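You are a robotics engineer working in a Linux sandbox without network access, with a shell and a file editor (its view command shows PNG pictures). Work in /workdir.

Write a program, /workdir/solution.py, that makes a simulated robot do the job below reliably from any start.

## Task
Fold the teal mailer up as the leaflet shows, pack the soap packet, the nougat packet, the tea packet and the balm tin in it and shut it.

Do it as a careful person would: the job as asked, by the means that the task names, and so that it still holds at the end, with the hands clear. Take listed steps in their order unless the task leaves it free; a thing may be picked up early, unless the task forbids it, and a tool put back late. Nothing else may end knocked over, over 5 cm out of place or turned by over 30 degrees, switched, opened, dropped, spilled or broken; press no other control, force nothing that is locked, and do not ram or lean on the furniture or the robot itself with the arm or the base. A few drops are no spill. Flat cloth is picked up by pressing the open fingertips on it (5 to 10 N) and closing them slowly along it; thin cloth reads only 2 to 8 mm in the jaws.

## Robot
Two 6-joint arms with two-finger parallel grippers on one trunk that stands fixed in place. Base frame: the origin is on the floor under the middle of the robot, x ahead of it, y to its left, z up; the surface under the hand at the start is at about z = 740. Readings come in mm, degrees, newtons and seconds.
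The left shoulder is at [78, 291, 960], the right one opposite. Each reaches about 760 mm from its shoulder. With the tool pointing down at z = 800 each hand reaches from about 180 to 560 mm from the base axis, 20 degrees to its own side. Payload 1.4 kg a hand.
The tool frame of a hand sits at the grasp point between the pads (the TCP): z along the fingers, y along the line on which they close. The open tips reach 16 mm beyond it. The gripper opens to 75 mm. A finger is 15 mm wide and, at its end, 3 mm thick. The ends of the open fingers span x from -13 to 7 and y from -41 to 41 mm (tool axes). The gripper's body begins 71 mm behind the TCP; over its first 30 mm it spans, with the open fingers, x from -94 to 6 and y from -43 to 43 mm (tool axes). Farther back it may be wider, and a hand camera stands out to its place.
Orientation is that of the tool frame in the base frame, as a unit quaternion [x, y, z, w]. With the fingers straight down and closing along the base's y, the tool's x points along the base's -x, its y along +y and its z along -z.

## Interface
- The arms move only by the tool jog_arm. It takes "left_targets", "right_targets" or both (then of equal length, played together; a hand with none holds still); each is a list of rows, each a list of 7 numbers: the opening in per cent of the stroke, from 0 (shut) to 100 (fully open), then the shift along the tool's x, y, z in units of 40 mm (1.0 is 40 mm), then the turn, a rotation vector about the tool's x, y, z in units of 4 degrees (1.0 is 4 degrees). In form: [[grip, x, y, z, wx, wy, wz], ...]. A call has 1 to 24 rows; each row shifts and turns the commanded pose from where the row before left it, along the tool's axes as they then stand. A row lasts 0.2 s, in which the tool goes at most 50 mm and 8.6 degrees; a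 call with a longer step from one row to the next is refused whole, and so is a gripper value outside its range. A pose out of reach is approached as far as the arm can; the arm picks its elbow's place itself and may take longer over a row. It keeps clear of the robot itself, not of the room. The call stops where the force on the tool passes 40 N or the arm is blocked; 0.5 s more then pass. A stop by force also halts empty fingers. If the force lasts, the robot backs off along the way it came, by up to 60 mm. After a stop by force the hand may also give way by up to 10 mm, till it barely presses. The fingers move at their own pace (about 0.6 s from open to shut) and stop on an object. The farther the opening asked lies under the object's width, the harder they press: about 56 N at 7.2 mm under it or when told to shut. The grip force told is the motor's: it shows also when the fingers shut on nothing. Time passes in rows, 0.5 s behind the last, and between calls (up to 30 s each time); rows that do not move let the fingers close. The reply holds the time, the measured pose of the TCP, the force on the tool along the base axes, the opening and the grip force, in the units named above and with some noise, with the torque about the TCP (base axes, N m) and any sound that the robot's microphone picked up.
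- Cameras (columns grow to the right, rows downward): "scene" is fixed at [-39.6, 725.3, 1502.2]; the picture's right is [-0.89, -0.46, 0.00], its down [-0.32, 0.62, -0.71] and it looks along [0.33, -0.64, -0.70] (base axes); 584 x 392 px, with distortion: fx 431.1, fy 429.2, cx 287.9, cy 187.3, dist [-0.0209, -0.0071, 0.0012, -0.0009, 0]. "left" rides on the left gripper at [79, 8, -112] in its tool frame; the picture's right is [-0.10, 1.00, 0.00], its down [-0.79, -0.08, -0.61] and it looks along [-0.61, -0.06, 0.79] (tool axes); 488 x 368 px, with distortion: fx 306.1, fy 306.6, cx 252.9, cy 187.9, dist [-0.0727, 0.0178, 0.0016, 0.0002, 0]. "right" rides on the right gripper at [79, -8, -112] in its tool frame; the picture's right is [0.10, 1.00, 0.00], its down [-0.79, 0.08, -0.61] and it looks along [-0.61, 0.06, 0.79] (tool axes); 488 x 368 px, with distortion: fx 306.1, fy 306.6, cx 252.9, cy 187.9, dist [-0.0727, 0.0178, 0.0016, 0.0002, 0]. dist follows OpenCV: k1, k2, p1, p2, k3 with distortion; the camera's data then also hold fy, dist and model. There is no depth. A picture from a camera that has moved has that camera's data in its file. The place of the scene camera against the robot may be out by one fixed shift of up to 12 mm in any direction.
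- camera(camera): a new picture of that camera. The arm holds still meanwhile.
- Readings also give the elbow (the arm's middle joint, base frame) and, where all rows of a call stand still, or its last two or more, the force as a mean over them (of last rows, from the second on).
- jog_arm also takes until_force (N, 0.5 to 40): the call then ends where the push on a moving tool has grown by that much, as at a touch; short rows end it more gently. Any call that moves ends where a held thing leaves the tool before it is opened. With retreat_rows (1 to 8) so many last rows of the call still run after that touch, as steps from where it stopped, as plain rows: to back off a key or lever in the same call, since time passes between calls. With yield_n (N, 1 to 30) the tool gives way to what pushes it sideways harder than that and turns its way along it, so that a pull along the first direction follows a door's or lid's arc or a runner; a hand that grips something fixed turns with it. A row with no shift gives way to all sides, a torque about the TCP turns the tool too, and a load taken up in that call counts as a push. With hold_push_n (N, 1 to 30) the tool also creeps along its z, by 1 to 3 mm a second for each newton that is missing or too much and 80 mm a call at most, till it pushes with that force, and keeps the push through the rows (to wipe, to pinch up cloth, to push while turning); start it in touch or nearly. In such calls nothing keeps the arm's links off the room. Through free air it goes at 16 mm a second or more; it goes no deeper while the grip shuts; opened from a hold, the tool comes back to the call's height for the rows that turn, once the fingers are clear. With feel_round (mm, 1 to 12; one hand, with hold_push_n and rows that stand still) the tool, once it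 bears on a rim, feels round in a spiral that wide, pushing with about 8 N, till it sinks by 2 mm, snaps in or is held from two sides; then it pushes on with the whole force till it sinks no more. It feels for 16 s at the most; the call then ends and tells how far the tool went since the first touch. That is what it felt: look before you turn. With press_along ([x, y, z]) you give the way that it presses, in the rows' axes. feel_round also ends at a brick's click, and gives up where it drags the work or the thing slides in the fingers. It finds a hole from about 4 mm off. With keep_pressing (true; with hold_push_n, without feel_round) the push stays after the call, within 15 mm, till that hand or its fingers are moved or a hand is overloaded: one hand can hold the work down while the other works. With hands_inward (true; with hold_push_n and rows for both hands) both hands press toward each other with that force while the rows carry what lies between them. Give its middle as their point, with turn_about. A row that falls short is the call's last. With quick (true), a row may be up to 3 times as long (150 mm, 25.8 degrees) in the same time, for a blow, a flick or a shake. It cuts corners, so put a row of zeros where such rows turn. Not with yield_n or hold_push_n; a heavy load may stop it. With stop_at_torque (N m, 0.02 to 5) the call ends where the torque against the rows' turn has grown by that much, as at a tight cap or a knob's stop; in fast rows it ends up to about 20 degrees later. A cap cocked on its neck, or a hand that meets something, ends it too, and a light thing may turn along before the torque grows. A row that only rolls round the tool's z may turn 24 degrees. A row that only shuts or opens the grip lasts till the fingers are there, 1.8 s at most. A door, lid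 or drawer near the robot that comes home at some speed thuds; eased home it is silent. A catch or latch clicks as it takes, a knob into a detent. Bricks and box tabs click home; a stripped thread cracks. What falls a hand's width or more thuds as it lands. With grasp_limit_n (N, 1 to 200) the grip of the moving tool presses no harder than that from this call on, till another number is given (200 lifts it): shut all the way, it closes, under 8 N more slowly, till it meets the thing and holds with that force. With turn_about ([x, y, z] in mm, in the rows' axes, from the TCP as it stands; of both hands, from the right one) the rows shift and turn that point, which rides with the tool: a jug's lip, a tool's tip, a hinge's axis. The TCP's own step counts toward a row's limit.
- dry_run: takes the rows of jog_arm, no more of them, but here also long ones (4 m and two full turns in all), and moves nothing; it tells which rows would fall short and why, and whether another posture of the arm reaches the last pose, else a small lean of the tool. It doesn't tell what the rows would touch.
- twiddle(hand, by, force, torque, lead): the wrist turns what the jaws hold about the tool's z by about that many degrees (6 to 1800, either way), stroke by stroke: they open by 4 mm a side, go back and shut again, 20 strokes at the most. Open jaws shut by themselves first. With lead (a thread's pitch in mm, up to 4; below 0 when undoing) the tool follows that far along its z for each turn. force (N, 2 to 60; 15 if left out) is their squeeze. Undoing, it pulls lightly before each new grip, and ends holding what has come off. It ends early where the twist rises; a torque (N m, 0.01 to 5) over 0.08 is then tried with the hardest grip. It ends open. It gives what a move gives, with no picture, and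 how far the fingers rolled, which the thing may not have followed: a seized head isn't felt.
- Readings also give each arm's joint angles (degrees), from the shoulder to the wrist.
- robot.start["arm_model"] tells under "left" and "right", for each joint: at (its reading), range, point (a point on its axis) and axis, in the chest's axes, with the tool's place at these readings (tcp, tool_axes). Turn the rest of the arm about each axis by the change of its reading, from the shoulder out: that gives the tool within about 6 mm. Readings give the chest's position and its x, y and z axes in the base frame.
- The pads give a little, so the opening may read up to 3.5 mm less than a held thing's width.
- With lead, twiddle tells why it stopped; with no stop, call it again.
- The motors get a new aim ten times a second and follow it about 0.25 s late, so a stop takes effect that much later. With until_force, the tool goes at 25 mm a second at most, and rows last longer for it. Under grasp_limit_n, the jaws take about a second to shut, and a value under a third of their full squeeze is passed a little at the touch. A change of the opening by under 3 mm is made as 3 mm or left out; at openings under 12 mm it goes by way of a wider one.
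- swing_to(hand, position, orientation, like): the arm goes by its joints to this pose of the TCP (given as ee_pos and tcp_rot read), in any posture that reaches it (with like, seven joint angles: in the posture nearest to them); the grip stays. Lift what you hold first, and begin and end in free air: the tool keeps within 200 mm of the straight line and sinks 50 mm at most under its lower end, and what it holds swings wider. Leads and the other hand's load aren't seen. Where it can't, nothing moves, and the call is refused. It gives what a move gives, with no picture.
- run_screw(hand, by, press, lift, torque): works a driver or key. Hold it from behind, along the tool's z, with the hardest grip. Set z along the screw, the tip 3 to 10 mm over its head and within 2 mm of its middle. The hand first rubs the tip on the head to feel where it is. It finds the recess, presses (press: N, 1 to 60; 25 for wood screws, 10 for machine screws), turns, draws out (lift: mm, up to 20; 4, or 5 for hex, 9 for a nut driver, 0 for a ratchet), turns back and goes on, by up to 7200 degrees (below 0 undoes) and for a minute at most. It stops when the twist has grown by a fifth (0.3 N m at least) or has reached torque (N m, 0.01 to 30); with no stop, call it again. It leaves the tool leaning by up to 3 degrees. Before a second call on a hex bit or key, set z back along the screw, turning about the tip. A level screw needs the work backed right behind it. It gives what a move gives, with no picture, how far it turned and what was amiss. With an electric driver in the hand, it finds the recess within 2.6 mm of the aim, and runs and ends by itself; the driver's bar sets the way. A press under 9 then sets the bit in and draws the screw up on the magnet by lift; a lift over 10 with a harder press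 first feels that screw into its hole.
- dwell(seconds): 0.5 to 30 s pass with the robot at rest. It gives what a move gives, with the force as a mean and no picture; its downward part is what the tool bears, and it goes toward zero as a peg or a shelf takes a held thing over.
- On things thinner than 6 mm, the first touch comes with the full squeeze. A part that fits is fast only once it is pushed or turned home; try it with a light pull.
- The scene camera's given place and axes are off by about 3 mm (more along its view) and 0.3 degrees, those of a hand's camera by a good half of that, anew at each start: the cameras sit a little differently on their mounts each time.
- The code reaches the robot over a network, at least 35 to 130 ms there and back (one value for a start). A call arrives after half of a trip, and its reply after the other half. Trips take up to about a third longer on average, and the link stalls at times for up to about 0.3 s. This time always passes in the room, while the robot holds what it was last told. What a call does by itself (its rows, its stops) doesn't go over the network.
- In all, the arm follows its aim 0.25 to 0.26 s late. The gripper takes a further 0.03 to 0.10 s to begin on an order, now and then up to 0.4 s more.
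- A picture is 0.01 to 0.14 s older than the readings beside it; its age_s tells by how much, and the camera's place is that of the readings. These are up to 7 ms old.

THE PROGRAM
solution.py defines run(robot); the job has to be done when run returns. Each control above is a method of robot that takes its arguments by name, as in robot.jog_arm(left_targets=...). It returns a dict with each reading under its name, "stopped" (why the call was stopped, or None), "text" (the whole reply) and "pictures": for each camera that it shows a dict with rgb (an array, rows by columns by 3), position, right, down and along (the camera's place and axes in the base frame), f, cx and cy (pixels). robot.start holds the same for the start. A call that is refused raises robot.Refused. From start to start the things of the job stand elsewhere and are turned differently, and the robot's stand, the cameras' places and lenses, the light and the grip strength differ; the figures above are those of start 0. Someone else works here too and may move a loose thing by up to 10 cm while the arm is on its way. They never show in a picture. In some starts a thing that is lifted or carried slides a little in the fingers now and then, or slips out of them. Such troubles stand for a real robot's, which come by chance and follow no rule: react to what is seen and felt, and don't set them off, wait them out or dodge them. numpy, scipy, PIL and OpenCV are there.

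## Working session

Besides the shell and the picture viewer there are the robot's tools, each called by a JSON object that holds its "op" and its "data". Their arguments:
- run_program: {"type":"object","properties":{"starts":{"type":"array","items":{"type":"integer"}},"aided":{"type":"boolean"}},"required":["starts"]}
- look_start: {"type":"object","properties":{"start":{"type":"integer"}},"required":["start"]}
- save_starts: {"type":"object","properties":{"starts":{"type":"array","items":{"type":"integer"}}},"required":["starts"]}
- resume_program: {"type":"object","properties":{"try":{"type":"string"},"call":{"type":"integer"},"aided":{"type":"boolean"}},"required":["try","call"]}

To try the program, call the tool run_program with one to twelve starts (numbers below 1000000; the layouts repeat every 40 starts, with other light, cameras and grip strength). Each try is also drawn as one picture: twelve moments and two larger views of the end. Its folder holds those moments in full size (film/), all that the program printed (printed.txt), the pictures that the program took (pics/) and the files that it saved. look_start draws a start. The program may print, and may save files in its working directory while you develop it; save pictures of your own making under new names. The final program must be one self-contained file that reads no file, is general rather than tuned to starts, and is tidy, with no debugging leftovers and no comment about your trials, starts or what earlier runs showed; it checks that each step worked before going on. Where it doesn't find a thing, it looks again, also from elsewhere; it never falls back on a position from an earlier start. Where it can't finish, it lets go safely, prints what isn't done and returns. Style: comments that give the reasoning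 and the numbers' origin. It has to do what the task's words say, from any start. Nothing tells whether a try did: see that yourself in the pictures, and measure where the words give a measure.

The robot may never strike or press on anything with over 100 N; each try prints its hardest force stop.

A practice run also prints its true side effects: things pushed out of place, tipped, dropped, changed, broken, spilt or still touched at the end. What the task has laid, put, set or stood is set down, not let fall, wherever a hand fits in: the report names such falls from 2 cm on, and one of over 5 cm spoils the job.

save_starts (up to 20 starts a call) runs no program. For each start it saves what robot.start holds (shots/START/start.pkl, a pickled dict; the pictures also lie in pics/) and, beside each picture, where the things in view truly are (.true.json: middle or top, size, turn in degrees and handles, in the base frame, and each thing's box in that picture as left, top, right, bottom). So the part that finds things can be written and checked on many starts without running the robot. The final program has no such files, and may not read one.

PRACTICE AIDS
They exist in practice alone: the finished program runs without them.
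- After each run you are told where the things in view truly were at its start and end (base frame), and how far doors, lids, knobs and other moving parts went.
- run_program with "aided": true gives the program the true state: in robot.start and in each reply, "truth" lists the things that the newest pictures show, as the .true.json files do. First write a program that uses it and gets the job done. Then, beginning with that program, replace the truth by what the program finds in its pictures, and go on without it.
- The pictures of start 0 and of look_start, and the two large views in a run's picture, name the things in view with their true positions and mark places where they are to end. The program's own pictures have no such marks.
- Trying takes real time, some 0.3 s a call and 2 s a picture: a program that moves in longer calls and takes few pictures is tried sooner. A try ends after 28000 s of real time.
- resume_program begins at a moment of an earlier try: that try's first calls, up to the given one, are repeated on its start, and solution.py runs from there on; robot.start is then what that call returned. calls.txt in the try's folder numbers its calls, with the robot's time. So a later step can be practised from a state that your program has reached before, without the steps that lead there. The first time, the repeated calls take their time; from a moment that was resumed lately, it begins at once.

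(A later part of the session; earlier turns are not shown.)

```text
truly, parts that move: teal mailer left back ear turns from 90 (shut) to 0 (open) degrees: 0 at the start, -6.3 to 164.2 on the way, 89.5 at the end; teal mailer left outer wall turns from 90 (shut) to 0 (open) degrees: -0 at the start, -0.1 to 90.4 on the way, 89.5 at the end; teal mailer left wall top turns from 90 (shut) to 0 (open) degrees: 0 at the start, -1.2 to 98.5 on the way, 89.3 at the end; teal mailer left inner wall turns from 90 (shut) to 0 (open) degrees: 0 at the start, 0 to 107.5 on the way, 90 at the end; teal mailer left lid wing turns from 90 (shut) to 0 (open) degrees: 0 at the start, -1.5 to 172 on the way, 101.7 at the end; teal mailer left front ear turns from 90 (shut) to 0 (open) degrees: -0 at the start, -9.6 to 149.5 on the way, 89.5 at the end; teal mailer back wall turns from 90 (shut) to 0 (open) degrees: -0 at the start, -0 to 137.8 on the way, 89.9 at the end; teal mailer front wall turns from 90 (shut) to 0 (open) degrees: 0 at the start, 0 to 139.4 on the way, 90.5 at the end
Stopped because the lid won't stay folded. Not done: shut the lid.

start 223: the program ran to its end; ended at 1747 s after 1055 calls; force stops 0; side effects: none; picture: runs/142_start223/film.png
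truly, at the start (base frame, mm): teal mailer middle [248.0, -98.0, 741.0], turned -71.0 degrees; soap packet middle [331.0, 217.0, 751.0], turned -100.0 degrees; teal mailer inside top [251.0, -97.0, 743.0], turned -71.0 degrees; nougat packet middle [466.0, 280.0, 750.0], turned -132.0 degrees; tea packet middle [291.0, -380.0, 751.0], turned -79.0 degrees; balm tin middle [265.0, -459.0, 751.0], turned 94.0 degrees; teal mailer right inner wall middle [310.0, -280.0, 741.0], turned to 0.0 degrees (shut 90.0, open 0.0); teal mailer right wall top middle [300.0, -250.0, 741.0], turned to 0.0 degrees (shut 90.0, open 0.0); teal mailer right outer wall middle [289.0, -219.0, 741.0], turned to -0.0 degrees (shut 90.0, open 0.0); teal mailer left back ear middle [288.0, 42.0, 741.0], turned to 0.0 degrees (shut 90.0, open 0.0); teal mailer right back ear middle [366.0, -184.0, 741.0], turned to 0.0 degrees (shut 90.0, open 0.0); teal mailer left outer wall middle [206.0, 22.0, 741.0], turned to -0.0 degrees (shut 90.0, open 0.0); teal mailer left wall top middle [195.0, 53.0, 741.0], turned to 0.0 degrees (shut 90.0, open 0.0); teal mailer left inner wall middle [185.0, 83.0, 741.0], turned to 0.0 degrees (shut 90.0, open 0.0); teal mailer right front ear middle [207.0, -239.0, 741.0], turned to -0.0 degrees (shut 90.0, open 0.0); teal mailer left lid wing middle [373.0, 60.0, 741.0], turned to 0.0 degrees (shut 90.0, open 0.0)
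truly, at the end (base frame, mm): teal mailer right wall top middle [448.0, -93.0, 799.0], turned to 93.5 degrees (shut 90.0, open 0.0); teal mailer left wall top middle [457.0, 97.0, 800.0], turned to 84.0 degrees (shut 90.0, open 0.0); teal mailer right outer wall middle [447.0, -96.0, 771.0], turned to 89.5 degrees (shut 90.0, open 0.0); teal mailer right lid wing middle [448.0, -79.0, 778.0], turned to 104.5 degrees (shut 90.0, open 0.0); teal mailer right inner wall middle [448.0, -89.0, 771.0], turned to 85.8 degrees (shut 90.0, open 0.0); teal mailer left lid wing middle [456.0, 85.0, 778.0], turned to 102.2 degrees (shut 90.0, open 0.0); teal mailer left outer wall middle [457.0, 101.0, 771.0], turned to 89.5 degrees (shut 90.0, open 0.0); teal mailer left inner wall middle [457.0, 94.0, 772.0], turned to 95.3 degrees (shut 90.0, open 0.0); teal mailer tuck flap middle [398.0, 5.0, 772.0], turned to 90.0 degrees (shut 90.0, open 0.0); teal mailer front wall middle [395.0, 5.0, 770.0], turned to 89.1 degrees (shut 90.0, open 0.0); teal mailer lid middle [453.0, 2.0, 799.0], turned to 89.6 degrees (shut 90.0, open 0.0); teal mailer back wall middle [508.0, -1.0, 771.0], turned to 91.3 degrees (shut 90.0, open 0.0)
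truly, parts that move: teal mailer right inner wall turns from 90 (shut) to 0 (open) degrees: 0 at the start, 0 to 111.1 on the way, 85.8 at the end; teal mailer right wall top turns from 90 (shut) to 0 (open) degrees: 0 at the start, 0 to 94.9 on the way, 93.5 at the end; teal mailer right outer wall turns from 90 (shut) to 0 (open) degrees: -0 at the start, -0.1 to 90.4 on the way, 89.5 at the end; teal mailer left back ear turns from 90 (shut) to 0 (open) degrees: 0 at the start, -1.1 to 161.1 on the way, 89.5 at the end; teal mailer right back ear turns from 90 (shut) to 0 (open) degrees: 0 at the start, -3.9 to 126.2 on the way, 89.5 at the end; teal mailer left outer wall turns from 90 (shut) to 0 (open) degrees: -0 at the start, -0.1 to 90.4 on the way, 89.5 at the end; teal mailer left wall top turns from 90 (shut) to 0 (open) degrees: 0 at the start, -0.2 to 98.2 on the way, 84 at the end; teal mailer left inner wall turns from 90 (shut) to 0 (open) degrees: 0 at the start, 0 to 110.4 on the way, 95.3 at the end
The mailer is folded, packed and shut.

start 224: the program ran to its end; ended at 1713 s after 1044 calls; force stops 0; side effects: none; picture: runs/142_start224/film.png
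truly, at the start (base frame, mm): teal mailer middle [394.0, 17.0, 741.0], turned -81.0 degrees; soap packet middle [340.0, 297.0, 751.0], turned -118.0 degrees; teal mailer inside top [398.0, 17.0, 743.0], turned -81.0 degrees; nougat packet middle [495.0, 256.0, 750.0], turned 107.0 degrees; tea packet middle [603.0, -237.0, 751.0], turned -180.0 degrees; balm tin middle [286.0, -328.0, 751.0], turned 32.0 degrees; teal mailer right front ear middle [329.0, -115.0, 741.0], turned to -0.0 degrees (shut 90.0, open 0.0); teal mailer left wall top middle [369.0, 175.0, 741.0], turned to 0.0 degrees (shut 90.0, open 0.0); teal mailer left inner wall middle [365.0, 206.0, 741.0], turned to 0.0 degrees (shut 90.0, open 0.0); teal mailer left outer wall middle [374.0, 143.0, 741.0], turned to -0.0 degrees (shut 90.0, open 0.0); teal mailer left front ear middle [292.0, 122.0, 741.0], turned to -0.0 degrees (shut 90.0, open 0.0); teal mailer right outer wall middle [414.0, -109.0, 741.0], turned to -0.0 degrees (shut 90.0, open 0.0); teal mailer front wall middle [310.0, 4.0, 741.0], turned to 0.0 degrees (shut 90.0, open 0.0); teal mailer right wall top middle [419.0, -141.0, 741.0], turned to 0.0 degrees (shut 90.0, open 0.0); teal mailer left back ear middle [459.0, 148.0, 741.0], turned to 0.0 degrees (shut 90.0, open 0.0); teal mailer right inner wall middle [424.0, -173.0, 741.0], turned to 0.0 degrees (shut 90.0, open 0.0)
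truly, at the end (base frame, mm): teal mailer right wall top middle [434.0, -102.0, 799.0], turned to 93.5 degrees (shut 90.0, open 0.0); teal mailer left wall top middle [440.0, 88.0, 800.0], turned to 88.6 degrees (shut 90.0, open 0.0); teal mailer right outer wall middle [434.0, -105.0, 771.0], turned to 89.5 degrees (shut 90.0, open 0.0); teal mailer right lid wing middle [435.0, -90.0, 776.0], turned to 101.8 degrees (shut 90.0, open 0.0); teal mailer right inner wall middle [435.0, -98.0, 771.0], turned to 85.8 degrees (shut 90.0, open 0.0); teal mailer left outer wall middle [440.0, 92.0, 771.0], turned to 89.5 degrees (shut 90.0, open 0.0); teal mailer left lid wing middle [440.0, 75.0, 776.0], turned to 102.4 degrees (shut 90.0, open 0.0); teal mailer left inner wall middle [440.0, 84.0, 771.0], turned to 90.7 degrees (shut 90.0, open 0.0); teal mailer front wall middle [380.0, -5.0, 770.0], turned to 89.3 degrees (shut 90.0, open 0.0); teal mailer lid middle [438.0, -7.0, 797.0], turned to 91.3 degrees (shut 90.0, open 0.0); teal mailer tuck flap middle [383.0, -5.0, 769.0], turned to 88.2 degrees (shut 90.0, open 0.0); teal mailer back wall middle [493.0, -9.0, 771.0], turned to 91.1 degrees (shut 90.0, open 0.0)
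truly, parts that move: teal mailer right front ear turns from 90 (shut) to 0 (open) degrees: -0 at the start, -13.8 to 135.6 on the way, 89.5 at the end; teal mailer left wall top turns from 90 (shut) to 0 (open) degrees: 0 at the start, -0.8 to 98.8 on the way, 88.6 at the end; teal mailer left inner wall turns from 90 (shut) to 0 (open) degrees: 0 at the start, 0 to 106.8 on the way, 90.7 at the end; teal mailer left outer wall turns from 90 (shut) to 0 (open) degrees: -0 at the start, -0.1 to 90.4 on the way, 89.5 at the end; teal mailer left front ear turns from 90 (shut) to 0 (open) degrees: -0 at the start, -13.8 to 151.6 on the way, 89.5 at the end; teal mailer right outer wall turns from 90 (shut) to 0 (open) degrees: -0 at the start, -0.1 to 90.4 on the way, 89.5 at the end; teal mailer front wall turns from 90 (shut) to 0 (open) degrees: 0 at the start, 0 to 141.4 on the way, 89.3 at the end; teal mailer right wall top turns from 90 (shut) to 0 (open) degrees: 0 at the start, 0 to 94.9 on the way, 93.5 at the end
The mailer is folded, packed and shut.

start 225: the program ran to its end; ended at 2093 s after 1313 calls; force stops 0; side effects: none; picture: runs/142_start225/film.png
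truly, at the start (base frame, mm): teal mailer middle [437.0, 52.0, 741.0], turned -15.0 degrees; soap packet middle [254.0, 246.0, 751.0], turned -168.0 degrees; teal mailer inside top [438.0, 56.0, 743.0], turned -15.0 degrees; nougat packet middle [321.0, 430.0, 750.0], turned -16.0 degrees; tea packet middle [368.0, -147.0, 751.0], turned -84.0 degrees; balm tin middle [336.0, -445.0, 751.0], turned 170.0 degrees; teal mailer left front ear middle [300.0, 1.0, 741.0], turned to -0.0 degrees (shut 90.0, open 0.0); teal mailer front wall middle [415.0, -30.0, 741.0], turned to 0.0 degrees (shut 90.0, open 0.0); teal mailer left back ear middle [342.0, 164.0, 741.0], turned to 0.0 degrees (shut 90.0, open 0.0); teal mailer left wall top middle [282.0, 93.0, 741.0], turned to 0.0 degrees (shut 90.0, open 0.0); teal mailer left outer wall middle [313.0, 85.0, 741.0], turned to -0.0 degrees (shut 90.0, open 0.0); teal mailer left inner wall middle [251.0, 101.0, 741.0], turned to 0.0 degrees (shut 90.0, open 0.0); teal mailer left lid wing middle [375.0, 245.0, 741.0], turned to 0.0 degrees (shut 90.0, open 0.0); teal mailer back wall middle [458.0, 135.0, 741.0], turned to -0.0 degrees (shut 90.0, open 0.0); teal mailer right front ear middle [531.0, -59.0, 741.0], turned to -0.0 degrees (shut 90.0, open 0.0); teal mailer lid middle [480.0, 216.0, 741.0], turned to -0.0 degrees (shut 90.0, open 0.0)
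truly, at the end (base frame, mm): teal mailer middle [427.0, 0.0, 741.0], turned -94.0 degrees; soap packet middle [419.0, 476.0, 751.0], turned 116.0 degrees; teal mailer inside top [431.0, 0.0, 743.0], turned -94.0 degrees; nougat packet middle [321.0, 430.0, 750.0], turned -16.0 degrees; balm tin middle [336.0, -445.0, 751.0], turned 170.0 degrees; teal mailer right wall top middle [417.0, -134.0, 791.0], turned to 38.3 degrees (shut 90.0, open 0.0); teal mailer right inner wall middle [419.0, -107.0, 802.0], turned to 73.7 degrees (shut 90.0, open 0.0); teal mailer left inner wall middle [442.0, 186.0, 768.0], turned to 20.0 degrees (shut 90.0, open 0.0); teal mailer right lid wing middle [498.0, -114.0, 853.0], turned to 0.2 degrees (shut 90.0, open 0.0); teal mailer right front ear middle [385.0, -95.0, 772.0], turned to 81.9 degrees (shut 90.0, open 0.0); teal mailer left front ear middle [398.0, 109.0, 771.0], turned to 63.5 degrees (shut 90.0, open 0.0); teal mailer right outer wall middle [419.0, -116.0, 764.0], turned to 51.6 degrees (shut 90.0, open 0.0); teal mailer left wall top middle [440.0, 158.0, 753.0], turned to 0.4 degrees (shut 90.0, open 0.0); teal mailer left lid wing middle [514.0, 102.0, 853.0], turned to 0.2 degrees (shut 90.0, open 0.0); teal mailer right back ear middle [458.0, -103.0, 773.0], turned to 78.1 degrees (shut 90.0, open 0.0); teal mailer left outer wall middle [437.0, 127.0, 747.0], turned to 10.5 degrees (shut 90.0, open 0.0)
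truly, parts that move: teal mailer left front ear turns from 90 (shut) to 0 (open) degrees: -0 at the start, -13.1 to 136.6 on the way, 63.5 at the end; teal mailer front wall turns from 90 (shut) to 0 (open) degrees: 0 at the start, 0 to 141.1 on the way, 83.8 at the end; teal mailer left back ear turns from 90 (shut) to 0 (open) degrees: 0 at the start, -3.5 to 128.2 on the way, 59.1 at the end; teal mailer left wall top turns from 90 (shut) to 0 (open) degrees: 0 at the start, -0.5 to 8.6 on the way, 0.4 at the end; teal mailer left outer wall turns from 90 (shut) to 0 (open) degrees: -0 at the start, -0.1 to 79.3 on the way, 10.5 at the end; teal mailer left inner wall turns from 90 (shut) to 0 (open) degrees: 0 at the start, -0.1 to 51.4 on the way, 20 at the end; teal mailer left lid wing turns from 90 (shut) to 0 (open) degrees: 0 at the start, 0 to 0.3 on the way, 0.2 at the end; teal mailer back wall turns from 90 (shut) to 0 (open) degrees: -0 at the start, -0 to 136.4 on the way, 78.9 at the end
Stopped because the right side wall won't lock. Not done: lock the inner walls, pack the four things, fold the lid's wings, shut the lid.

start 226: the program ran to its end; ended at 1962 s after 1232 calls; force stops 1, the hardest at 40 N; side effects: none; picture: runs/142_start226/film.png
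truly, at the start (base frame, mm): teal mailer middle [400.0, -145.0, 741.0], turned -57.0 degrees; soap packet middle [557.0, 159.0, 751.0], turned -90.0 degrees; teal mailer inside top [403.0, -143.0, 743.0], turned -57.0 degrees; nougat packet middle [440.0, 155.0, 750.0], turned -125.0 degrees; tea packet middle [298.0, -324.0, 751.0], turned 36.0 degrees; balm tin middle [528.0, -488.0, 751.0], turned -178.0 degrees; teal mailer left inner wall middle [295.0, 16.0, 741.0], turned to 0.0 degrees (shut 90.0, open 0.0); teal mailer left wall top middle [312.0, -11.0, 741.0], turned to 0.0 degrees (shut 90.0, open 0.0); teal mailer left outer wall middle [330.0, -38.0, 741.0], turned to -0.0 degrees (shut 90.0, open 0.0); teal mailer left front ear middle [264.0, -91.0, 741.0], turned to -0.0 degrees (shut 90.0, open 0.0); teal mailer left back ear middle [404.0, 1.0, 741.0], turned to 0.0 degrees (shut 90.0, open 0.0); teal mailer front wall middle [328.0, -192.0, 741.0], turned to 0.0 degrees (shut 90.0, open 0.0); teal mailer right front ear middle [395.0, -291.0, 741.0], turned to -0.0 degrees (shut 90.0, open 0.0); teal mailer left lid wing middle [483.0, 39.0, 741.0], turned to 0.0 degrees (shut 90.0, open 0.0); teal mailer right outer wall middle [469.0, -252.0, 741.0], turned to -0.0 degrees (shut 90.0, open 0.0); teal mailer back wall middle [471.0, -98.0, 741.0], turned to -0.0 degrees (shut 90.0, open 0.0)
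truly, at the end (base frame, mm): teal mailer left wall top middle [464.0, 104.0, 800.0], turned to 83.9 degrees (shut 90.0, open 0.0); teal mailer right wall top middle [468.0, -86.0, 799.0], turned to 93.6 degrees (shut 90.0, open 0.0); teal mailer left outer wall middle [463.0, 108.0, 771.0], turned to 89.5 degrees (shut 90.0, open 0.0); teal mailer left lid wing middle [464.0, 92.0, 776.0], turned to 102.2 degrees (shut 90.0, open 0.0); teal mailer left inner wall middle [464.0, 101.0, 772.0], turned to 95.3 degrees (shut 90.0, open 0.0); teal mailer right outer wall middle [468.0, -89.0, 771.0], turned to 89.5 degrees (shut 90.0, open 0.0); teal mailer right lid wing middle [468.0, -73.0, 776.0], turned to 101.9 degrees (shut 90.0, open 0.0); teal mailer right inner wall middle [468.0, -82.0, 771.0], turned to 85.7 degrees (shut 90.0, open 0.0); teal mailer front wall middle [409.0, 8.0, 770.0], turned to 89.2 degrees (shut 90.0, open 0.0); teal mailer tuck flap middle [412.0, 8.0, 769.0], turned to 88.3 degrees (shut 90.0, open 0.0); teal mailer lid middle [466.0, 9.0, 797.0], turned to 91.3 degrees (shut 90.0, open 0.0); teal mailer back wall middle [522.0, 11.0, 771.0], turned to 91.1 degrees (shut 90.0, open 0.0)
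truly, parts that move: teal mailer left inner wall turns from 90 (shut) to 0 (open) degrees: 0 at the start, -0.1 to 110.2 on the way, 95.3 at the end; teal mailer left wall top turns from 90 (shut) to 0 (open) degrees: 0 at the start, -0.1 to 98.2 on the way, 83.9 at the end; teal mailer left outer wall turns from 90 (shut) to 0 (open) degrees: -0 at the start, -0.1 to 90.1 on the way, 89.5 at the end; teal mailer left front ear turns from 90 (shut) to 0 (open) degrees: -0 at the start, -13.2 to 135.2 on the way, 89.5 at the end; teal mailer left back ear turns from 90 (shut) to 0 (open) degrees: 0 at the start, -1.1 to 163 on the way, 89.5 at the end; teal mailer front wall turns from 90 (shut) to 0 (open) degrees: 0 at the start, 0 to 141.1 on the way, 89.2 at the end; teal mailer right front ear turns from 90 (shut) to 0 (open) degrees: -0 at the start, -13.2 to 136 on the way, 89.5 at the end; teal mailer left lid wing turns from 90 (shut) to 0 (open) degrees: 0 at the start, -0.7 to 172 on the way, 102.2 at the end
The mailer is folded, packed and shut.

start 227: the program ran to its end; ended at 1805 s after 1095 calls; force stops 1, the hardest at 40 N; side effects: none; picture: runs/142_start227/film.png
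truly, at the start (base frame, mm): teal mailer middle [317.0, -111.0, 741.0], turned 21.0 degrees; soap packet middle [348.0, 299.0, 751.0], turned 3.0 degrees; teal mailer inside top [315.0, -107.0, 743.0], turned 21.0 degrees; nougat packet middle [473.0, 332.0, 750.0], turned -64.0 degrees; tea packet middle [354.0, -292.0, 751.0], turned 99.0 degrees; balm tin middle [296.0, -400.0, 751.0], turned -46.0 degrees; teal mailer right lid wing middle [358.0, 87.0, 741.0], turned to 0.0 degrees (shut 90.0, open 0.0); teal mailer lid middle [257.0, 48.0, 741.0], turned to -0.0 degrees (shut 90.0, open 0.0); teal mailer front wall middle [347.0, -190.0, 741.0], turned to 0.0 degrees (shut 90.0, open 0.0); teal mailer tuck flap middle [228.0, 123.0, 741.0], turned to -0.0 degrees (shut 90.0, open 0.0); teal mailer right back ear middle [399.0, 11.0, 741.0], turned to 0.0 degrees (shut 90.0, open 0.0); teal mailer back wall middle [286.0, -30.0, 741.0], turned to -0.0 degrees (shut 90.0, open 0.0); teal mailer left front ear middle [234.0, -232.0, 741.0], turned to -0.0 degrees (shut 90.0, open 0.0); teal mailer right front ear middle [459.0, -147.0, 741.0], turned to -0.0 degrees (shut 90.0, open 0.0); teal mailer left lid wing middle [155.0, 10.0, 741.0], turned to 0.0 degrees (shut 90.0, open 0.0); teal mailer right outer wall middle [436.0, -65.0, 741.0], turned to -0.0 degrees (shut 90.0, open 0.0)
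truly, at the end (base frame, mm): teal mailer middle [457.0, -1.0, 741.0], turned -90.0 degrees; teal mailer left wall top middle [456.0, 95.0, 800.0], turned to 89.9 degrees (shut 90.0, open 0.0); teal mailer right wall top middle [458.0, -96.0, 799.0], turned to 92.1 degrees (shut 90.0, open 0.0); teal mailer left lid wing middle [456.0, 82.0, 778.0], turned to 102.2 degrees (shut 90.0, open 0.0); teal mailer left outer wall middle [456.0, 98.0, 771.0], turned to 89.5 degrees (shut 90.0, open 0.0); teal mailer right lid wing middle [457.0, -82.0, 778.0], turned to 104.1 degrees (shut 90.0, open 0.0); teal mailer left inner wall middle [456.0, 91.0, 771.0], turned to 89.4 degrees (shut 90.0, open 0.0); teal mailer right outer wall middle [458.0, -99.0, 771.0], turned to 89.5 degrees (shut 90.0, open 0.0); teal mailer right inner wall middle [458.0, -92.0, 771.0], turned to 87.2 degrees (shut 90.0, open 0.0); teal mailer tuck flap middle [403.0, -1.0, 773.0], turned to 90.3 degrees (shut 90.0, open 0.0); teal mailer front wall middle [400.0, -1.0, 770.0], turned to 89.1 degrees (shut 90.0, open 0.0); teal mailer lid middle [457.0, -1.0, 799.0], turned to 89.3 degrees (shut 90.0, open 0.0); teal mailer back wall middle [513.0, 0.0, 771.0], turned to 91.3 degrees (shut 90.0, open 0.0)
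truly, parts that move: teal mailer right lid wing turns from 90 (shut) to 0 (open) degrees: 0 at the start, 0 to 172 on the way, 104.1 at the end; teal mailer lid turns from 90 (shut) to 0 (open) degrees: -0 at the start, -6.7 to 90.5 on the way, 89.3 at the end; teal mailer front wall turns from 90 (shut) to 0 (open) degrees: 0 at the start, -0.1 to 140.1 on the way, 89.1 at the end; teal mailer tuck flap turns from 90 (shut) to 0 (open) degrees: -0 at the start, -0.1 to 115.9 on the way, 90.3 at the end; teal mailer right back ear turns from 90 (shut) to 0 (open) degrees: 0 at the start, -4.7 to 124.6 on the way, 89.5 at the end; teal mailer back wall turns from 90 (shut) to 0 (open) degrees: -0 at the start, -0 to 137 on the way, 91.3 at the end; teal mailer left front ear turns from 90 (shut) to 0 (open) degrees: -0 at the start, -11.1 to 137.5 on the way, 89.5 at the end; teal mailer right front ear turns from 90 (shut) to 0 (open) degrees: -0 at the start, -11.1 to 134 on the way, 89.5 at the end
The mailer is folded, packed and shut.

start 228: the program ran to its end; ended at 1789 s after 1042 calls; force stops 0; side effects: none; picture: runs/142_start228/film.png
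truly, at the start (base frame, mm): teal mailer middle [313.0, -13.0, 741.0], turned -80.0 degrees; soap packet middle [430.0, 223.0, 751.0], turned -46.0 degrees; teal mailer inside top [317.0, -12.0, 743.0], turned -80.0 degrees; nougat packet middle [261.0, 287.0, 750.0], turned -148.0 degrees; tea packet middle [575.0, -213.0, 751.0], turned 68.0 degrees; balm tin middle [469.0, -401.0, 751.0], turned 61.0 degrees; teal mailer left back ear middle [375.0, 120.0, 741.0], turned to 0.0 degrees (shut 90.0, open 0.0); teal mailer left wall top middle [285.0, 144.0, 741.0], turned to 0.0 degrees (shut 90.0, open 0.0); teal mailer left inner wall middle [279.0, 176.0, 741.0], turned to 0.0 degrees (shut 90.0, open 0.0); teal mailer left outer wall middle [291.0, 113.0, 741.0], turned to -0.0 degrees (shut 90.0, open 0.0); teal mailer left lid wing middle [462.0, 124.0, 741.0], turned to 0.0 degrees (shut 90.0, open 0.0); teal mailer back wall middle [398.0, 2.0, 741.0], turned to -0.0 degrees (shut 90.0, open 0.0); teal mailer left front ear middle [209.0, 90.0, 741.0], turned to -0.0 degrees (shut 90.0, open 0.0); teal mailer lid middle [480.0, 17.0, 741.0], turned to -0.0 degrees (shut 90.0, open 0.0); teal mailer front wall middle [229.0, -28.0, 741.0], turned to 0.0 degrees (shut 90.0, open 0.0); teal mailer tuck flap middle [559.0, 32.0, 741.0], turned to -0.0 degrees (shut 90.0, open 0.0)
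truly, at the end (base frame, mm): teal mailer right wall top middle [465.0, -89.0, 799.0], turned to 93.1 degrees (shut 90.0, open 0.0); teal mailer left wall top middle [467.0, 101.0, 799.0], turned to 93.2 degrees (shut 90.0, open 0.0); teal mailer right lid wing middle [465.0, -76.0, 778.0], turned to 103.2 degrees (shut 90.0, open 0.0); teal mailer right outer wall middle [465.0, -92.0, 771.0], turned to 89.5 degrees (shut 90.0, open 0.0); teal mailer right inner wall middle [465.0, -85.0, 771.0], turned to 86.2 degrees (shut 90.0, open 0.0); teal mailer left lid wing middle [466.0, 89.0, 778.0], turned to 102.3 degrees (shut 90.0, open 0.0); teal mailer left outer wall middle [467.0, 105.0, 771.0], turned to 89.5 degrees (shut 90.0, open 0.0); teal mailer left inner wall middle [467.0, 98.0, 771.0], turned to 86.1 degrees (shut 90.0, open 0.0); teal mailer tuck flap middle [412.0, 7.0, 773.0], turned to 90.5 degrees (shut 90.0, open 0.0); teal mailer front wall middle [409.0, 7.0, 770.0], turned to 89.1 degrees (shut 90.0, open 0.0); teal mailer lid middle [466.0, 6.0, 799.0], turned to 89.1 degrees (shut 90.0, open 0.0); teal mailer back wall middle [522.0, 6.0, 771.0], turned to 91.3 degrees (shut 90.0, open 0.0)
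truly, parts that move: teal mailer left back ear turns from 90 (shut) to 0 (open) degrees: 0 at the start, -1.1 to 162 on the way, 89.5 at the end; teal mailer left wall top turns from 90 (shut) to 0 (open) degrees: 0 at the start, -0.1 to 98.9 on the way, 93.2 at the end; teal mailer left inner wall turns from 90 (shut) to 0 (open) degrees: 0 at the start, 0 to 109.1 on the way, 86.1 at the end; teal mailer left outer wall turns from 90 (shut) to 0 (open) degrees: -0 at the start, -0.1 to 90.4 on the way, 89.5 at the end; teal mailer left lid wing turns from 90 (shut) to 0 (open) degrees: 0 at the start, -0.4 to 172 on the way, 102.3 at the end; teal mailer back wall turns from 90 (shut) to 0 (open) degrees: -0 at the start, -0 to 136.7 on the way, 91.3 at the end; teal mailer left front ear turns from 90 (shut) to 0 (open) degrees: -0 at the start, -24.7 to 136.1 on the way, 89.5 at the end; teal mailer lid turns from 90 (shut) to 0 (open) degrees: -0 at the start, -7.5 to 90.4 on the way, 89.1 at the end
The mailer is folded, packed and shut.

start 229: the program ran to its end; ended at 1762 s after 1068 calls; force stops 1, the hardest at 40 N; side effects: none; picture: runs/142_start229/film.png
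truly, at the start (base frame, mm): teal mailer middle [309.0, -45.0, 741.0], turned -105.0 degrees; soap packet middle [288.0, 252.0, 751.0], turned -60.0 degrees; teal mailer inside top [313.0, -46.0, 743.0], turned -105.0 degrees; nougat packet middle [547.0, 152.0, 750.0], turned -150.0 degrees; tea packet middle [379.0, -305.0, 751.0], turned -132.0 degrees; balm tin middle [521.0, -303.0, 751.0], turned 166.0 degrees; teal mailer left front ear middle [258.0, 92.0, 741.0], turned to -0.0 degrees (shut 90.0, open 0.0); teal mailer right back ear middle [360.0, -182.0, 741.0], turned to 0.0 degrees (shut 90.0, open 0.0); teal mailer left outer wall middle [341.0, 79.0, 741.0], turned to -0.0 degrees (shut 90.0, open 0.0); teal mailer right lid wing middle [447.0, -192.0, 741.0], turned to 0.0 degrees (shut 90.0, open 0.0); teal mailer front wall middle [226.0, -23.0, 741.0], turned to 0.0 degrees (shut 90.0, open 0.0); teal mailer left wall top middle [349.0, 110.0, 741.0], turned to 0.0 degrees (shut 90.0, open 0.0); teal mailer right inner wall middle [261.0, -230.0, 741.0], turned to 0.0 degrees (shut 90.0, open 0.0); teal mailer right wall top middle [269.0, -200.0, 741.0], turned to 0.0 degrees (shut 90.0, open 0.0); teal mailer right outer wall middle [277.0, -168.0, 741.0], turned to -0.0 degrees (shut 90.0, open 0.0); teal mailer left inner wall middle [357.0, 141.0, 741.0], turned to 0.0 degrees (shut 90.0, open 0.0)
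truly, at the end (base frame, mm): teal mailer left wall top middle [469.0, 98.0, 800.0], turned to 88.4 degrees (shut 90.0, open 0.0); teal mailer right wall top middle [464.0, -93.0, 799.0], turned to 93.5 degrees (shut 90.0, open 0.0); teal mailer left lid wing middle [468.0, 85.0, 778.0], turned to 102.2 degrees (shut 90.0, open 0.0); teal mailer left outer wall middle [469.0, 101.0, 771.0], turned to 89.5 degrees (shut 90.0, open 0.0); teal mailer right lid wing middle [464.0, -79.0, 778.0], turned to 103.4 degrees (shut 90.0, open 0.0); teal mailer left inner wall middle [469.0, 94.0, 771.0], turned to 90.9 degrees (shut 90.0, open 0.0); teal mailer right outer wall middle [464.0, -96.0, 771.0], turned to 89.5 degrees (shut 90.0, open 0.0); teal mailer right inner wall middle [464.0, -89.0, 771.0], turned to 85.8 degrees (shut 90.0, open 0.0); teal mailer tuck flap middle [412.0, 4.0, 773.0], turned to 90.4 degrees (shut 90.0, open 0.0); teal mailer front wall middle [409.0, 4.0, 770.0], turned to 89.1 degrees (shut 90.0, open 0.0); teal mailer lid middle [466.0, 3.0, 799.0], turned to 89.2 degrees (shut 90.0, open 0.0); teal mailer back wall middle [522.0, 1.0, 771.0], turned to 91.2 degrees (shut 90.0, open 0.0)
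truly, parts that move: teal mailer left front ear turns from 90 (shut) to 0 (open) degrees: -0 at the start, -19.3 to 149.7 on the way, 89.5 at the end; teal mailer right back ear turns from 90 (shut) to 0 (open) degrees: 0 at the start, -1.1 to 127.4 on the way, 89.5 at the end; teal mailer left outer wall turns from 90 (shut) to 0 (open) degrees: -0 at the start, -0.1 to 90.3 on the way, 89.5 at the end; teal mailer right lid wing turns from 90 (shut) to 0 (open) degrees: 0 at the start, 0 to 172 on the way, 103.4 at the end; teal mailer front wall turns from 90 (shut) to 0 (open) degrees: 0 at the start, 0 to 143.2 on the way, 89.1 at the end; teal mailer left wall top turns from 90 (shut) to 0 (open) degrees: 0 at the start, -0.8 to 98.1 on the way, 88.4 at the end; teal mailer right inner wall turns from 90 (shut) to 0 (open) degrees: 0 at the start, -0.1 to 110.1 on the way, 85.8 at the end; teal mailer right wall top turns from 90 (shut) to 0 (open) degrees: 0 at the start, -0.1 to 94.9 on the way, 93.5 at the end
The mailer is folded, packed and shut.

start 230: the program ran to its end; ended at 1725 s after 1038 calls; force stops 0; side effects: none; picture: runs/142_start230/film.png
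truly, at the start (base frame, mm): teal mailer middle [485.0, -80.0, 741.0], turned -117.0 degrees; soap packet middle [414.0, 153.0, 751.0], turned 66.0 degrees; teal mailer inside top [488.0, -82.0, 743.0], turned -117.0 degrees; nougat packet middle [668.0, 181.0, 750.0], turned -177.0 degrees; tea packet middle [608.0, -344.0, 751.0], turned -141.0 degrees; balm tin middle [531.0, -495.0, 751.0], turned 113.0 degrees; teal mailer right inner wall middle [398.0, -251.0, 741.0], turned to 0.0 degrees (shut 90.0, open 0.0); teal mailer right wall top middle [412.0, -223.0, 741.0], turned to 0.0 degrees (shut 90.0, open 0.0); teal mailer left front ear middle [463.0, 65.0, 741.0], turned to -0.0 degrees (shut 90.0, open 0.0)
truly, at the end (base frame, mm): teal mailer left wall top middle [458.0, 113.0, 799.0], turned to 91.5 degrees (shut 90.0, open 0.0); teal mailer right wall top middle [437.0, -76.0, 799.0], turned to 93.5 degrees (shut 90.0, open 0.0); teal mailer right outer wall middle [437.0, -79.0, 771.0], turned to 89.5 degrees (shut 90.0, open 0.0); teal mailer left lid wing middle [457.0, 100.0, 776.0], turned to 102.3 degrees (shut 90.0, open 0.0); teal mailer left outer wall middle [459.0, 117.0, 771.0], turned to 89.5 degrees (shut 90.0, open 0.0); teal mailer left inner wall middle [458.0, 109.0, 771.0], turned to 87.8 degrees (shut 90.0, open 0.0); teal mailer right lid wing middle [439.0, -64.0, 776.0], turned to 102.2 degrees (shut 90.0, open 0.0); teal mailer right inner wall middle [438.0, -72.0, 771.0], turned to 85.7 degrees (shut 90.0, open 0.0); teal mailer front wall middle [391.0, 25.0, 770.0], turned to 89.3 degrees (shut 90.0, open 0.0); teal mailer tuck flap middle [394.0, 24.0, 769.0], turned to 88.1 degrees (shut 90.0, open 0.0); teal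 mailer lid middle [448.0, 18.0, 797.0], turned to 91.5 degrees (shut 90.0, open 0.0); teal mailer back wall middle [503.0, 12.0, 771.0], turned to 90.9 degrees (shut 90.0, open 0.0)
truly, parts that move: teal mailer right inner wall turns from 90 (shut) to 0 (open) degrees: 0 at the start, -0.1 to 111.1 on the way, 85.7 at the end; teal mailer right wall top turns from 90 (shut) to 0 (open) degrees: 0 at the start, 0 to 98.8 on the way, 93.5 at the end; teal mailer left front ear turns from 90 (shut) to 0 (open) degrees: -0 at the start, -11.1 to 155.8 on the way, 89.5 at the end; teal mailer right outer wall turns from 90 (shut) to 0 (open) degrees: -0 at the start, -0.1 to 90.4 on the way, 89.5 at the end; teal mailer right front ear turns from 90 (shut) to 0 (open) degrees: -0 at the start, -11.1 to 137.4 on the way, 89.5 at the end; teal mailer right back ear turns from 90 (shut) to 0 (open) degrees: 0 at the start, -14.2 to 129.3 on the way, 89.5 at the end; teal mailer right lid wing turns from 90 (shut) to 0 (open) degrees: 0 at the start, -0.3 to 172 on the way, 102.2 at the end; teal mailer front wall turns from 90 (shut) to 0 (open) degrees: 0 at the start, 0 to 140.1 on the way, 89.3 at the end
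The mailer is folded, packed and shut.

start 238: the program ran to its end; ended at 1903 s after 1133 calls; force stops 0; side effects: none; picture: runs/142_start238/film.png
truly, at the start (base frame, mm): teal mailer middle [313.0, 206.0, 741.0], turned 41.0 degrees; teal mailer inside top [310.0, 209.0, 743.0], turned 41.0 degrees; tea packet middle [579.0, 1.0, 751.0], turned -85.0 degrees; balm tin middle [266.0, -37.0, 751.0], turned 133.0 degrees; teal mailer left front ear middle [277.0, 64.0, 741.0], turned to -0.0 degrees (shut 90.0, open 0.0); teal mailer left outer wall middle [216.0, 123.0, 741.0], turned to -0.0 degrees (shut 90.0, open 0.0); teal mailer left wall top middle [192.0, 102.0, 741.0], turned to 0.0 degrees (shut 90.0, open 0.0); teal mailer left inner wall middle [168.0, 81.0, 741.0], turned to 0.0 degrees (shut 90.0, open 0.0); teal mailer front wall middle [368.0, 142.0, 741.0], turned to 0.0 degrees (shut 90.0, open 0.0); teal mailer left back ear middle [167.0, 192.0, 741.0], turned to 0.0 degrees (shut 90.0, open 0.0); teal mailer back wall middle [256.0, 271.0, 741.0], turned to -0.0 degrees (shut 90.0, open 0.0); teal mailer right lid wing middle [283.0, 406.0, 741.0], turned to 0.0 degrees (shut 90.0, open 0.0); teal mailer lid middle [202.0, 335.0, 741.0], turned to -0.0 degrees (shut 90.0, open 0.0); teal mailer right back ear middle [348.0, 349.0, 741.0], turned to 0.0 degrees (shut 90.0, open 0.0); teal mailer tuck flap middle [149.0, 395.0, 741.0], turned to -0.0 degrees (shut 90.0, open 0.0); teal mailer right outer wall middle [409.0, 290.0, 741.0], turned to -0.0 degrees (shut 90.0, open 0.0)
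truly, at the end (base frame, mm): teal mailer right wall top middle [444.0, -107.0, 799.0], turned to 93.6 degrees (shut 90.0, open 0.0); teal mailer left wall top middle [456.0, 83.0, 800.0], turned to 88.1 degrees (shut 90.0, open 0.0); teal mailer right outer wall middle [443.0, -111.0, 771.0], turned to 89.5 degrees (shut 90.0, open 0.0); teal mailer right lid wing middle [444.0, -93.0, 778.0], turned to 106.1 degrees (shut 90.0, open 0.0); teal mailer left lid wing middle [455.0, 70.0, 778.0], turned to 102.2 degrees (shut 90.0, open 0.0); teal mailer right inner wall middle [444.0, -103.0, 771.0], turned to 85.7 degrees (shut 90.0, open 0.0); teal mailer left outer wall middle [456.0, 86.0, 771.0], turned to 89.5 degrees (shut 90.0, open 0.0); teal mailer left inner wall middle [456.0, 79.0, 771.0], turned to 91.2 degrees (shut 90.0, open 0.0); teal mailer tuck flap middle [396.0, -9.0, 772.0], turned to 89.9 degrees (shut 90.0, open 0.0); teal mailer front wall middle [393.0, -9.0, 770.0], turned to 89.1 degrees (shut 90.0, open 0.0); teal mailer lid middle [450.0, -12.0, 799.0], turned to 89.7 degrees (shut 90.0, open 0.0); teal mailer back wall middle [506.0, -16.0, 771.0], turned to 91.3 degrees (shut 90.0, open 0.0); leaflet middle [522.0, 494.0, 873.0], turned -45.0 degrees
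truly, parts that move: teal mailer left front ear turns from 90 (shut) to 0 (open) degrees: -0 at the start, -6.5 to 152.2 on the way, 89.5 at the end; teal mailer left outer wall turns from 90 (shut) to 0 (open) degrees: -0 at the start, -0.1 to 90.4 on the way, 89.5 at the end; teal mailer left wall top turns from 90 (shut) to 0 (open) degrees: 0 at the start, -0.1 to 98.7 on the way, 88.1 at the end; teal mailer left inner wall turns from 90 (shut) to 0 (open) degrees: 0 at the start, 0 to 106.8 on the way, 91.2 at the end; teal mailer front wall turns from 90 (shut) to 0 (open) degrees: 0 at the start, 0 to 137.9 on the way, 89.1 at the end; teal mailer left back ear turns from 90 (shut) to 0 (open) degrees: 0 at the start, -12 to 163.1 on the way, 89.5 at the end; teal mailer back wall turns from 90 (shut) to 0 (open) degrees: -0 at the start, -0 to 140.5 on the way, 91.3 at the end; teal mailer right lid wing turns from 90 (shut) to 0 (open) degrees: 0 at the start, 0 to 172 on the way, 106.1 at the end
The mailer is folded, packed and shut.
```

View /workdir/runs/142_start222/film.png

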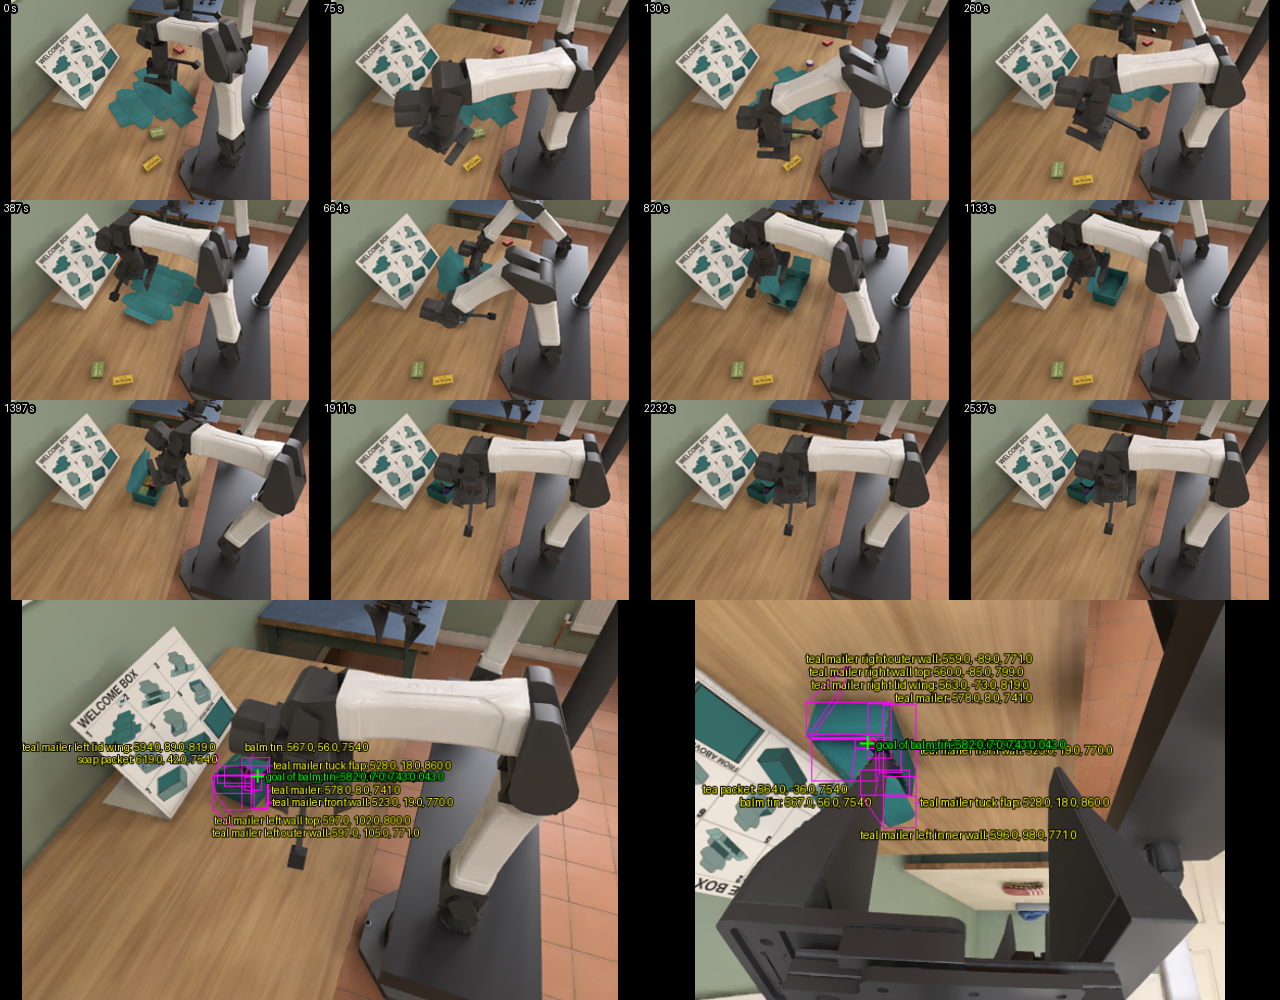

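```bash
cd /workdir; cat src/h_lid.py; ls runs/142_start222; ls runs/142_start222/pics | grep png | awk -F_ '{print $1}' | sort -n | tail -75 | tr '\n' ' '
```

```text
# ------------------------------------------------------------------ the lid

class Closer(Builder):
    """The steps on the lid, once the tray stands."""

    @staticmethod
    def lid_pose(lid, tuck=0.0, panel="tuck"):
        return panel_poses({"back": 89.0, "lid": lid, "tuck": tuck})[panel]

    def take_front(self, hand, goal):
        """Grip the front wall, where neither the packed things nor the lid are in the way,
        draw it upright, and slide the mailer to `goal`."""
        rig, rot = self.rig, hand_down(180, 40, 180)
        self.stand_by(hand, rot, 36)
        grasp = self.own(hand, (42, -58 - 45 * cosd(self.angles["front"]), 39), rot)
        rig.move(hand, shifted(grasp, self.way(hand, (30, 0, 55))), pace=30)
        rig.move(hand, grasp, pace=10)
        rig.grip(hand, 0)
        if not 1 < rig.gap(hand) < 8:
            raise Trouble("the jaws missed the front wall")
        self.box = goal
        grasp = self.own(hand, (42, -57, 40), rot)
        rig.move(hand, grasp, pace=5, spin=2)
        rig.settle(hand, grasp, most=15)
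        self.rests["front"] = RAISED["front"]
        note('dragged', self.tip(hand))

    def hold_front(self, hand):
        """Press the tray down by its front wall, so that work on the lid can't tip it."""
        self.take_front(hand, self.box)
        self.rig.play({hand: [self.rig.aim[hand]] * 4}, pushes={hand: [-force * UP for force in (4, 8, 12)]})
        note('front', self.rig.gap(hand), self.tip(hand))

    def let_go(self, hand):
        """Leave the front wall."""
        rig = self.rig
        rig.play({hand: [rig.aim[hand]] * 2})
        rig.grip(hand, 36)
        rig.move(hand, *(shifted(rig.aim[hand], self.way(hand, by)) for by in ((25, 0, 50), (170, -20, 110))), pace=25)

    def bend(self, hand, panel, point, rot, stages, lid=0.0, hold=0.5):
        """Take a flap of the lid by its faces and turn it about its crease through (lid, flap) angles.
        A push would only lean the lid over; a grip that turns puts next to no force on it."""
        rig, back = self.rig, pose((0, 0, -65))

        def place(lean, angle):
            return panel_poses({"back": 89.0, "lid": lid + lean, panel: angle})[panel]

        upright = place(-lid, 0)
        grasp = inv(upright) @ inv(self.box) @ self.own(hand, apply(upright, (*point, CARD / 2)), rot)
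        first, peak, rest = ([self.box @ place(*key) @ grasp for key in np.linspace(a, b, 12)]
                             for a, b in zip(stages[:1] + stages, stages))
        rig.travel({hand: first[0] @ back}, {hand: 70})
        rig.move(hand, first[0], pace=12)
        rig.grip(hand, 0)
        note('gripped', rig.gap(hand))
        rig.move(hand, *peak, spin=4.5)
        rig.robot.dwell(seconds=hold)
        note('bent', self.tip(hand), apply(inv(self.box) @ peak[-1], (0, 0, TIP)))
        rig.move(hand, *rest)
        rig.grip(hand, 24)
        rig.move(hand, rest[-1] @ back, pace=20)
        note('off')

    def wing(self, hand):
        """Folded nearly flat between the jaws, a wing springs back to just over a right angle."""
        rig, rot = self.rig, hand_down(180, 70, 180)

        def go(keys, pace):
            """Keys are the fingertips' x, and the y of the one before the lid and of the one behind it."""
            rows, gaps = [], []
            for a, b in zip(keys, keys[1:]):
                count = int(np.ceil(np.abs(np.subtract(b, a)).max() / pace))
                for x, near, far in np.linspace(a, b, count + 1)[1:]:
                    rows.append(self.own(hand, (x, (near + far) / 2, 112), rot))
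                    gaps.append(far - near)
            rig.play({hand: rows + rows[-1:] * 2}, {hand: gaps})
            note('   ', np.round(keys[-1]), self.tip(hand), rig.gap(hand))

        self.stand_by(hand, hand_down(180, 48, 180), 70)
        self.bend(hand, hand + " wing", (87.2 + 29, 114.6 + 60), hand_down(180, 48, 180), [(0, 0), (0, 110), (0, 58)])
        rig.move(hand, self.own(hand, (165, 45, 135), hand_down(180, 60, 180)), self.own(hand, (140, 56, 112), rot),
                 pace=25, opening=58)
        go([(140, 27, 85), (76, 27, 85)], 6)
        go([(76, 27, 85), (70, 28, 63), (38, 28, 61)], 5)
        go([(38, 28, 61), (38, 45, 58), (38, 55, 55)], 3)
        rig.robot.dwell(seconds=6)
        note('flat',rig.gap(hand),rig.reading[hand+'_grasp_force'])
        go([(38, 53, 56), (38, 42, 58), (42, 39, 59), (68, 39, 59), (85, 31, 63), (125, 31, 63)], 6)
        rig.move(hand, self.own(hand, (170, 20, 150), hand_down(180, 55, 180)), pace=25)
        note('off')

    def tuck(self, hand):
        """Crease the tuck beforehand; fresh card is so stiff that a push on it would open the lid instead."""
        self.bend(hand, "tuck", (48, 224.3 + 22), hand_down(180, 70, 180), [(0, 12), (-9, 94), (0, 56)], hold=20)

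    def astride(self, hand, lid, tuck, gap=None, pitch=None):
        """The pose with one fingertip on the lid and one on the tuck, and the opening for it.
        The farther out the tuck is pushed, the less the lid gives way; but that finger
        has to stay above the front wall."""
        upper = apply(self.lid_pose(lid, panel="lid"), (-15, 224.3 - 22, -2))
        reach = min(41.0, 109.7 * cosd(lid) - 7)
        span = upper - apply(self.lid_pose(lid, tuck), (-15, 224.3 + reach, -1))
        gap = np.linalg.norm(span) if gap is None else gap
        pitch = np.degrees(np.arctan2(span[2], span[1])) if pitch is None else pitch
        return self.own(hand, upper, rx(pitch) @ hand_down(180, 38, 180), -gap / 2), gap

    def hold_rim(self, hand):
        """Press on a side wall's top from outside, where the lid and its wing can pass the finger."""
        rig, rot = self.rig, rolled_hand(42)
        self.stand_by(hand, rot, 0)
        for x in (90, 87.5, 85):
            above = self.own(hand, (x, -8, 73), rot)
            rig.move(hand, self.own(hand, (115, -10, 95), rot), above, pace=25)
            rig.settle(hand, above, most=8)
            spot = shifted(rig.aim[hand], UP * -10)
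            # A light press first tells whether the fingertip has caught the strip, which is only 7 mm wide.
            self.press(hand, spot, 10)
            note('rim0', self.tip(hand), rig.force(hand))
            if self.tip(hand)[2] > 47:
                rig.play({hand: [spot] * 5}, pushes={hand: [-force * UP for force in (15, 20, 24, 28)]})
                note('rim', self.tip(hand), rig.force(hand))
                if self.tip(hand)[2] > 35:
                    return
            rig.aim[hand] = rig.where(hand)
            self.rise(hand, 85 - self.tip(hand)[2])
        raise Trouble("the finger won't stay on the side wall")

    def shut(self, hand):
        """Push the lid half way down from behind, and squeeze the tuck beyond a right angle so that its edge
        passes inside the front wall. From 78 degrees on that wall guides it, and one finger does the rest."""
        rig = self.rig
        self.hold_rim(other(hand))

        def go(*keys):
            rig.track(hand, [self.astride(hand, *key) for key in keys])

        behind = shifted(self.astride(hand, 0, 0, 0, 15)[0], self.way(hand, (0, 28, 0)))
        self.stand_by(hand, rx(15) @ hand_down(180, 38, 180), 0)
        rig.move(hand, *(shifted(behind, self.way(hand, by)) for by in ((150, -30, 0), (120, 0, 0))), behind, pace=25)
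        go((0, 0, 0, 15), (15, 0, 0, 10), (30, 0, 0, 0), (40, 0, 0, -10), (48, 0, 0, -10),
           (48, 60), (48, 72), (48, 84), (48, 95), (49, 105), (50, 115), (56, 115), (62, 114), (68, 112), (73, 110),
           (78, 106))
        self.lift_off(other(hand))
        rows = [self.astride(hand, lid, 0, 45, 6)[0] for lid in np.r_[78:92:2, 91, 91]]
        rig.play({hand: rows}, {hand: 45}, {hand: [(*self.way(hand, (0, -1, -force)), 22 * rig.arms[hand].side)
                                                   for force in (3, 4, 5, 6, 8, 10)]})
        note('pressed', rig.force(hand), self.tip(hand, 22 * rig.arms[hand].side))
        self.rise(hand)
        note('done')

    def press_home(self, hand):
        """The tuck rubs on the front wall, so the last millimetres take a firm push close behind it.
        Gives the height that the fingertip reads while it bears on the lid."""
        rot, force = hand_down(180, 15, 180), 24
        self.stow(other(hand))
        self.rig.travel({hand: self.own(hand, (0, -38, 125), rot)}, {hand: 0})
        self.press(hand, self.own(hand, (0, -38, 62), rot), force)
        height = self.tip(hand)[2]
        note('home', self.tip(hand), self.rig.force(hand), round(height, 1))
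        self.rise(hand)
        note('off')
        return height
calls.txt
film
film.png
pics
printed.txt
solution.py
1561 1564 1566 1575 1577 1580 1582 1590 1592 1595 1597 1605 1607 1610 1612 1620 1622 1625 1627 1635 1637 1640 1642 1649 1651 1654 1656 1664 1666 1669 1671 1680 1682 1685 1687 1695 1697 1700 1702 1710 1712 1715 1717 1725 1727 1730 1732 1739 1741 1744 1746 1754 1756 1759 1761 1769 1771 1774 1776 1784 1787 1790 1792 1800 1802 1805 1807 1815 1817 1820 1822 1829 1831 1834 1836 
```

```bash
cd /workdir && cat mont.py; awk '$3=="camera" && $2>1380 && $2<1850 {printf "%s@%d ", $1,$2}' runs/142_start222/calls.txt; echo; awk '$3=="swing_to" {printf "%s@%d ", $1,$2}' runs/142_start222/calls.txt; echo; ls runs/142_start222/pics | grep png | sort -n | awk -F_ '$1>900 && $1<1200' | tr '\n' ' '
```

```text
import sys,glob,cv2,numpy as np
# mont.py run cols scale pattern...
run=glob.glob(f'/workdir/runs/{sys.argv[1]}*')[0];cols=int(sys.argv[2]);s=float(sys.argv[3])
fs=sorted(glob.glob(run+'/pics/*.png'))
sel=sys.argv[4:]
if len(sel)==1 and sel[0].startswith('-'): fs=fs[int(sel[0]):]
elif sel: fs=[f for p in sel for f in fs if f.split('/')[-1].startswith(p)]
ims=[]
for f in fs:
    im=cv2.resize(cv2.imread(f),(int(488*s),int(368*s)),interpolation=cv2.INTER_CUBIC if s>1 else cv2.INTER_AREA);cv2.putText(im,f.split('/')[-1][:-4],(4,14),0,.45,(0,0,255),1);ims.append(im)
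while len(ims)%cols: ims.append(ims[0]*0)
cv2.imwrite('/workdir/v/m.png',np.vstack([np.hstack(ims[i:i+cols]) for i in range(0,len(ims),cols)]))


902_left.png 904_right.png 907_right.png 911_right.png 929_left.png 931_right.png 934_left.png 937_right.png 940_left.png 942_right.png 945_left.png 947_right.png 951_left.png 954_right.png 958_right.png 975_left.png 977_right.png 980_left.png 982_right.png 985_left.png 987_right.png 990_left.png 992_right.png 997_left.png 1027_left.png 1029_right.png 1032_left.png 1034_right.png 1065_left.png 1067_right.png 1070_left.png 1072_right.png 1095_left.png 1097_right.png 1100_left.png 1102_right.png 1155_left.png 1157_right.png 1160_left.png 1162_right.png 1176_left.png 1178_right.png 1181_left.png 1183_right.png 1197_left.png 1199_right.png 
```

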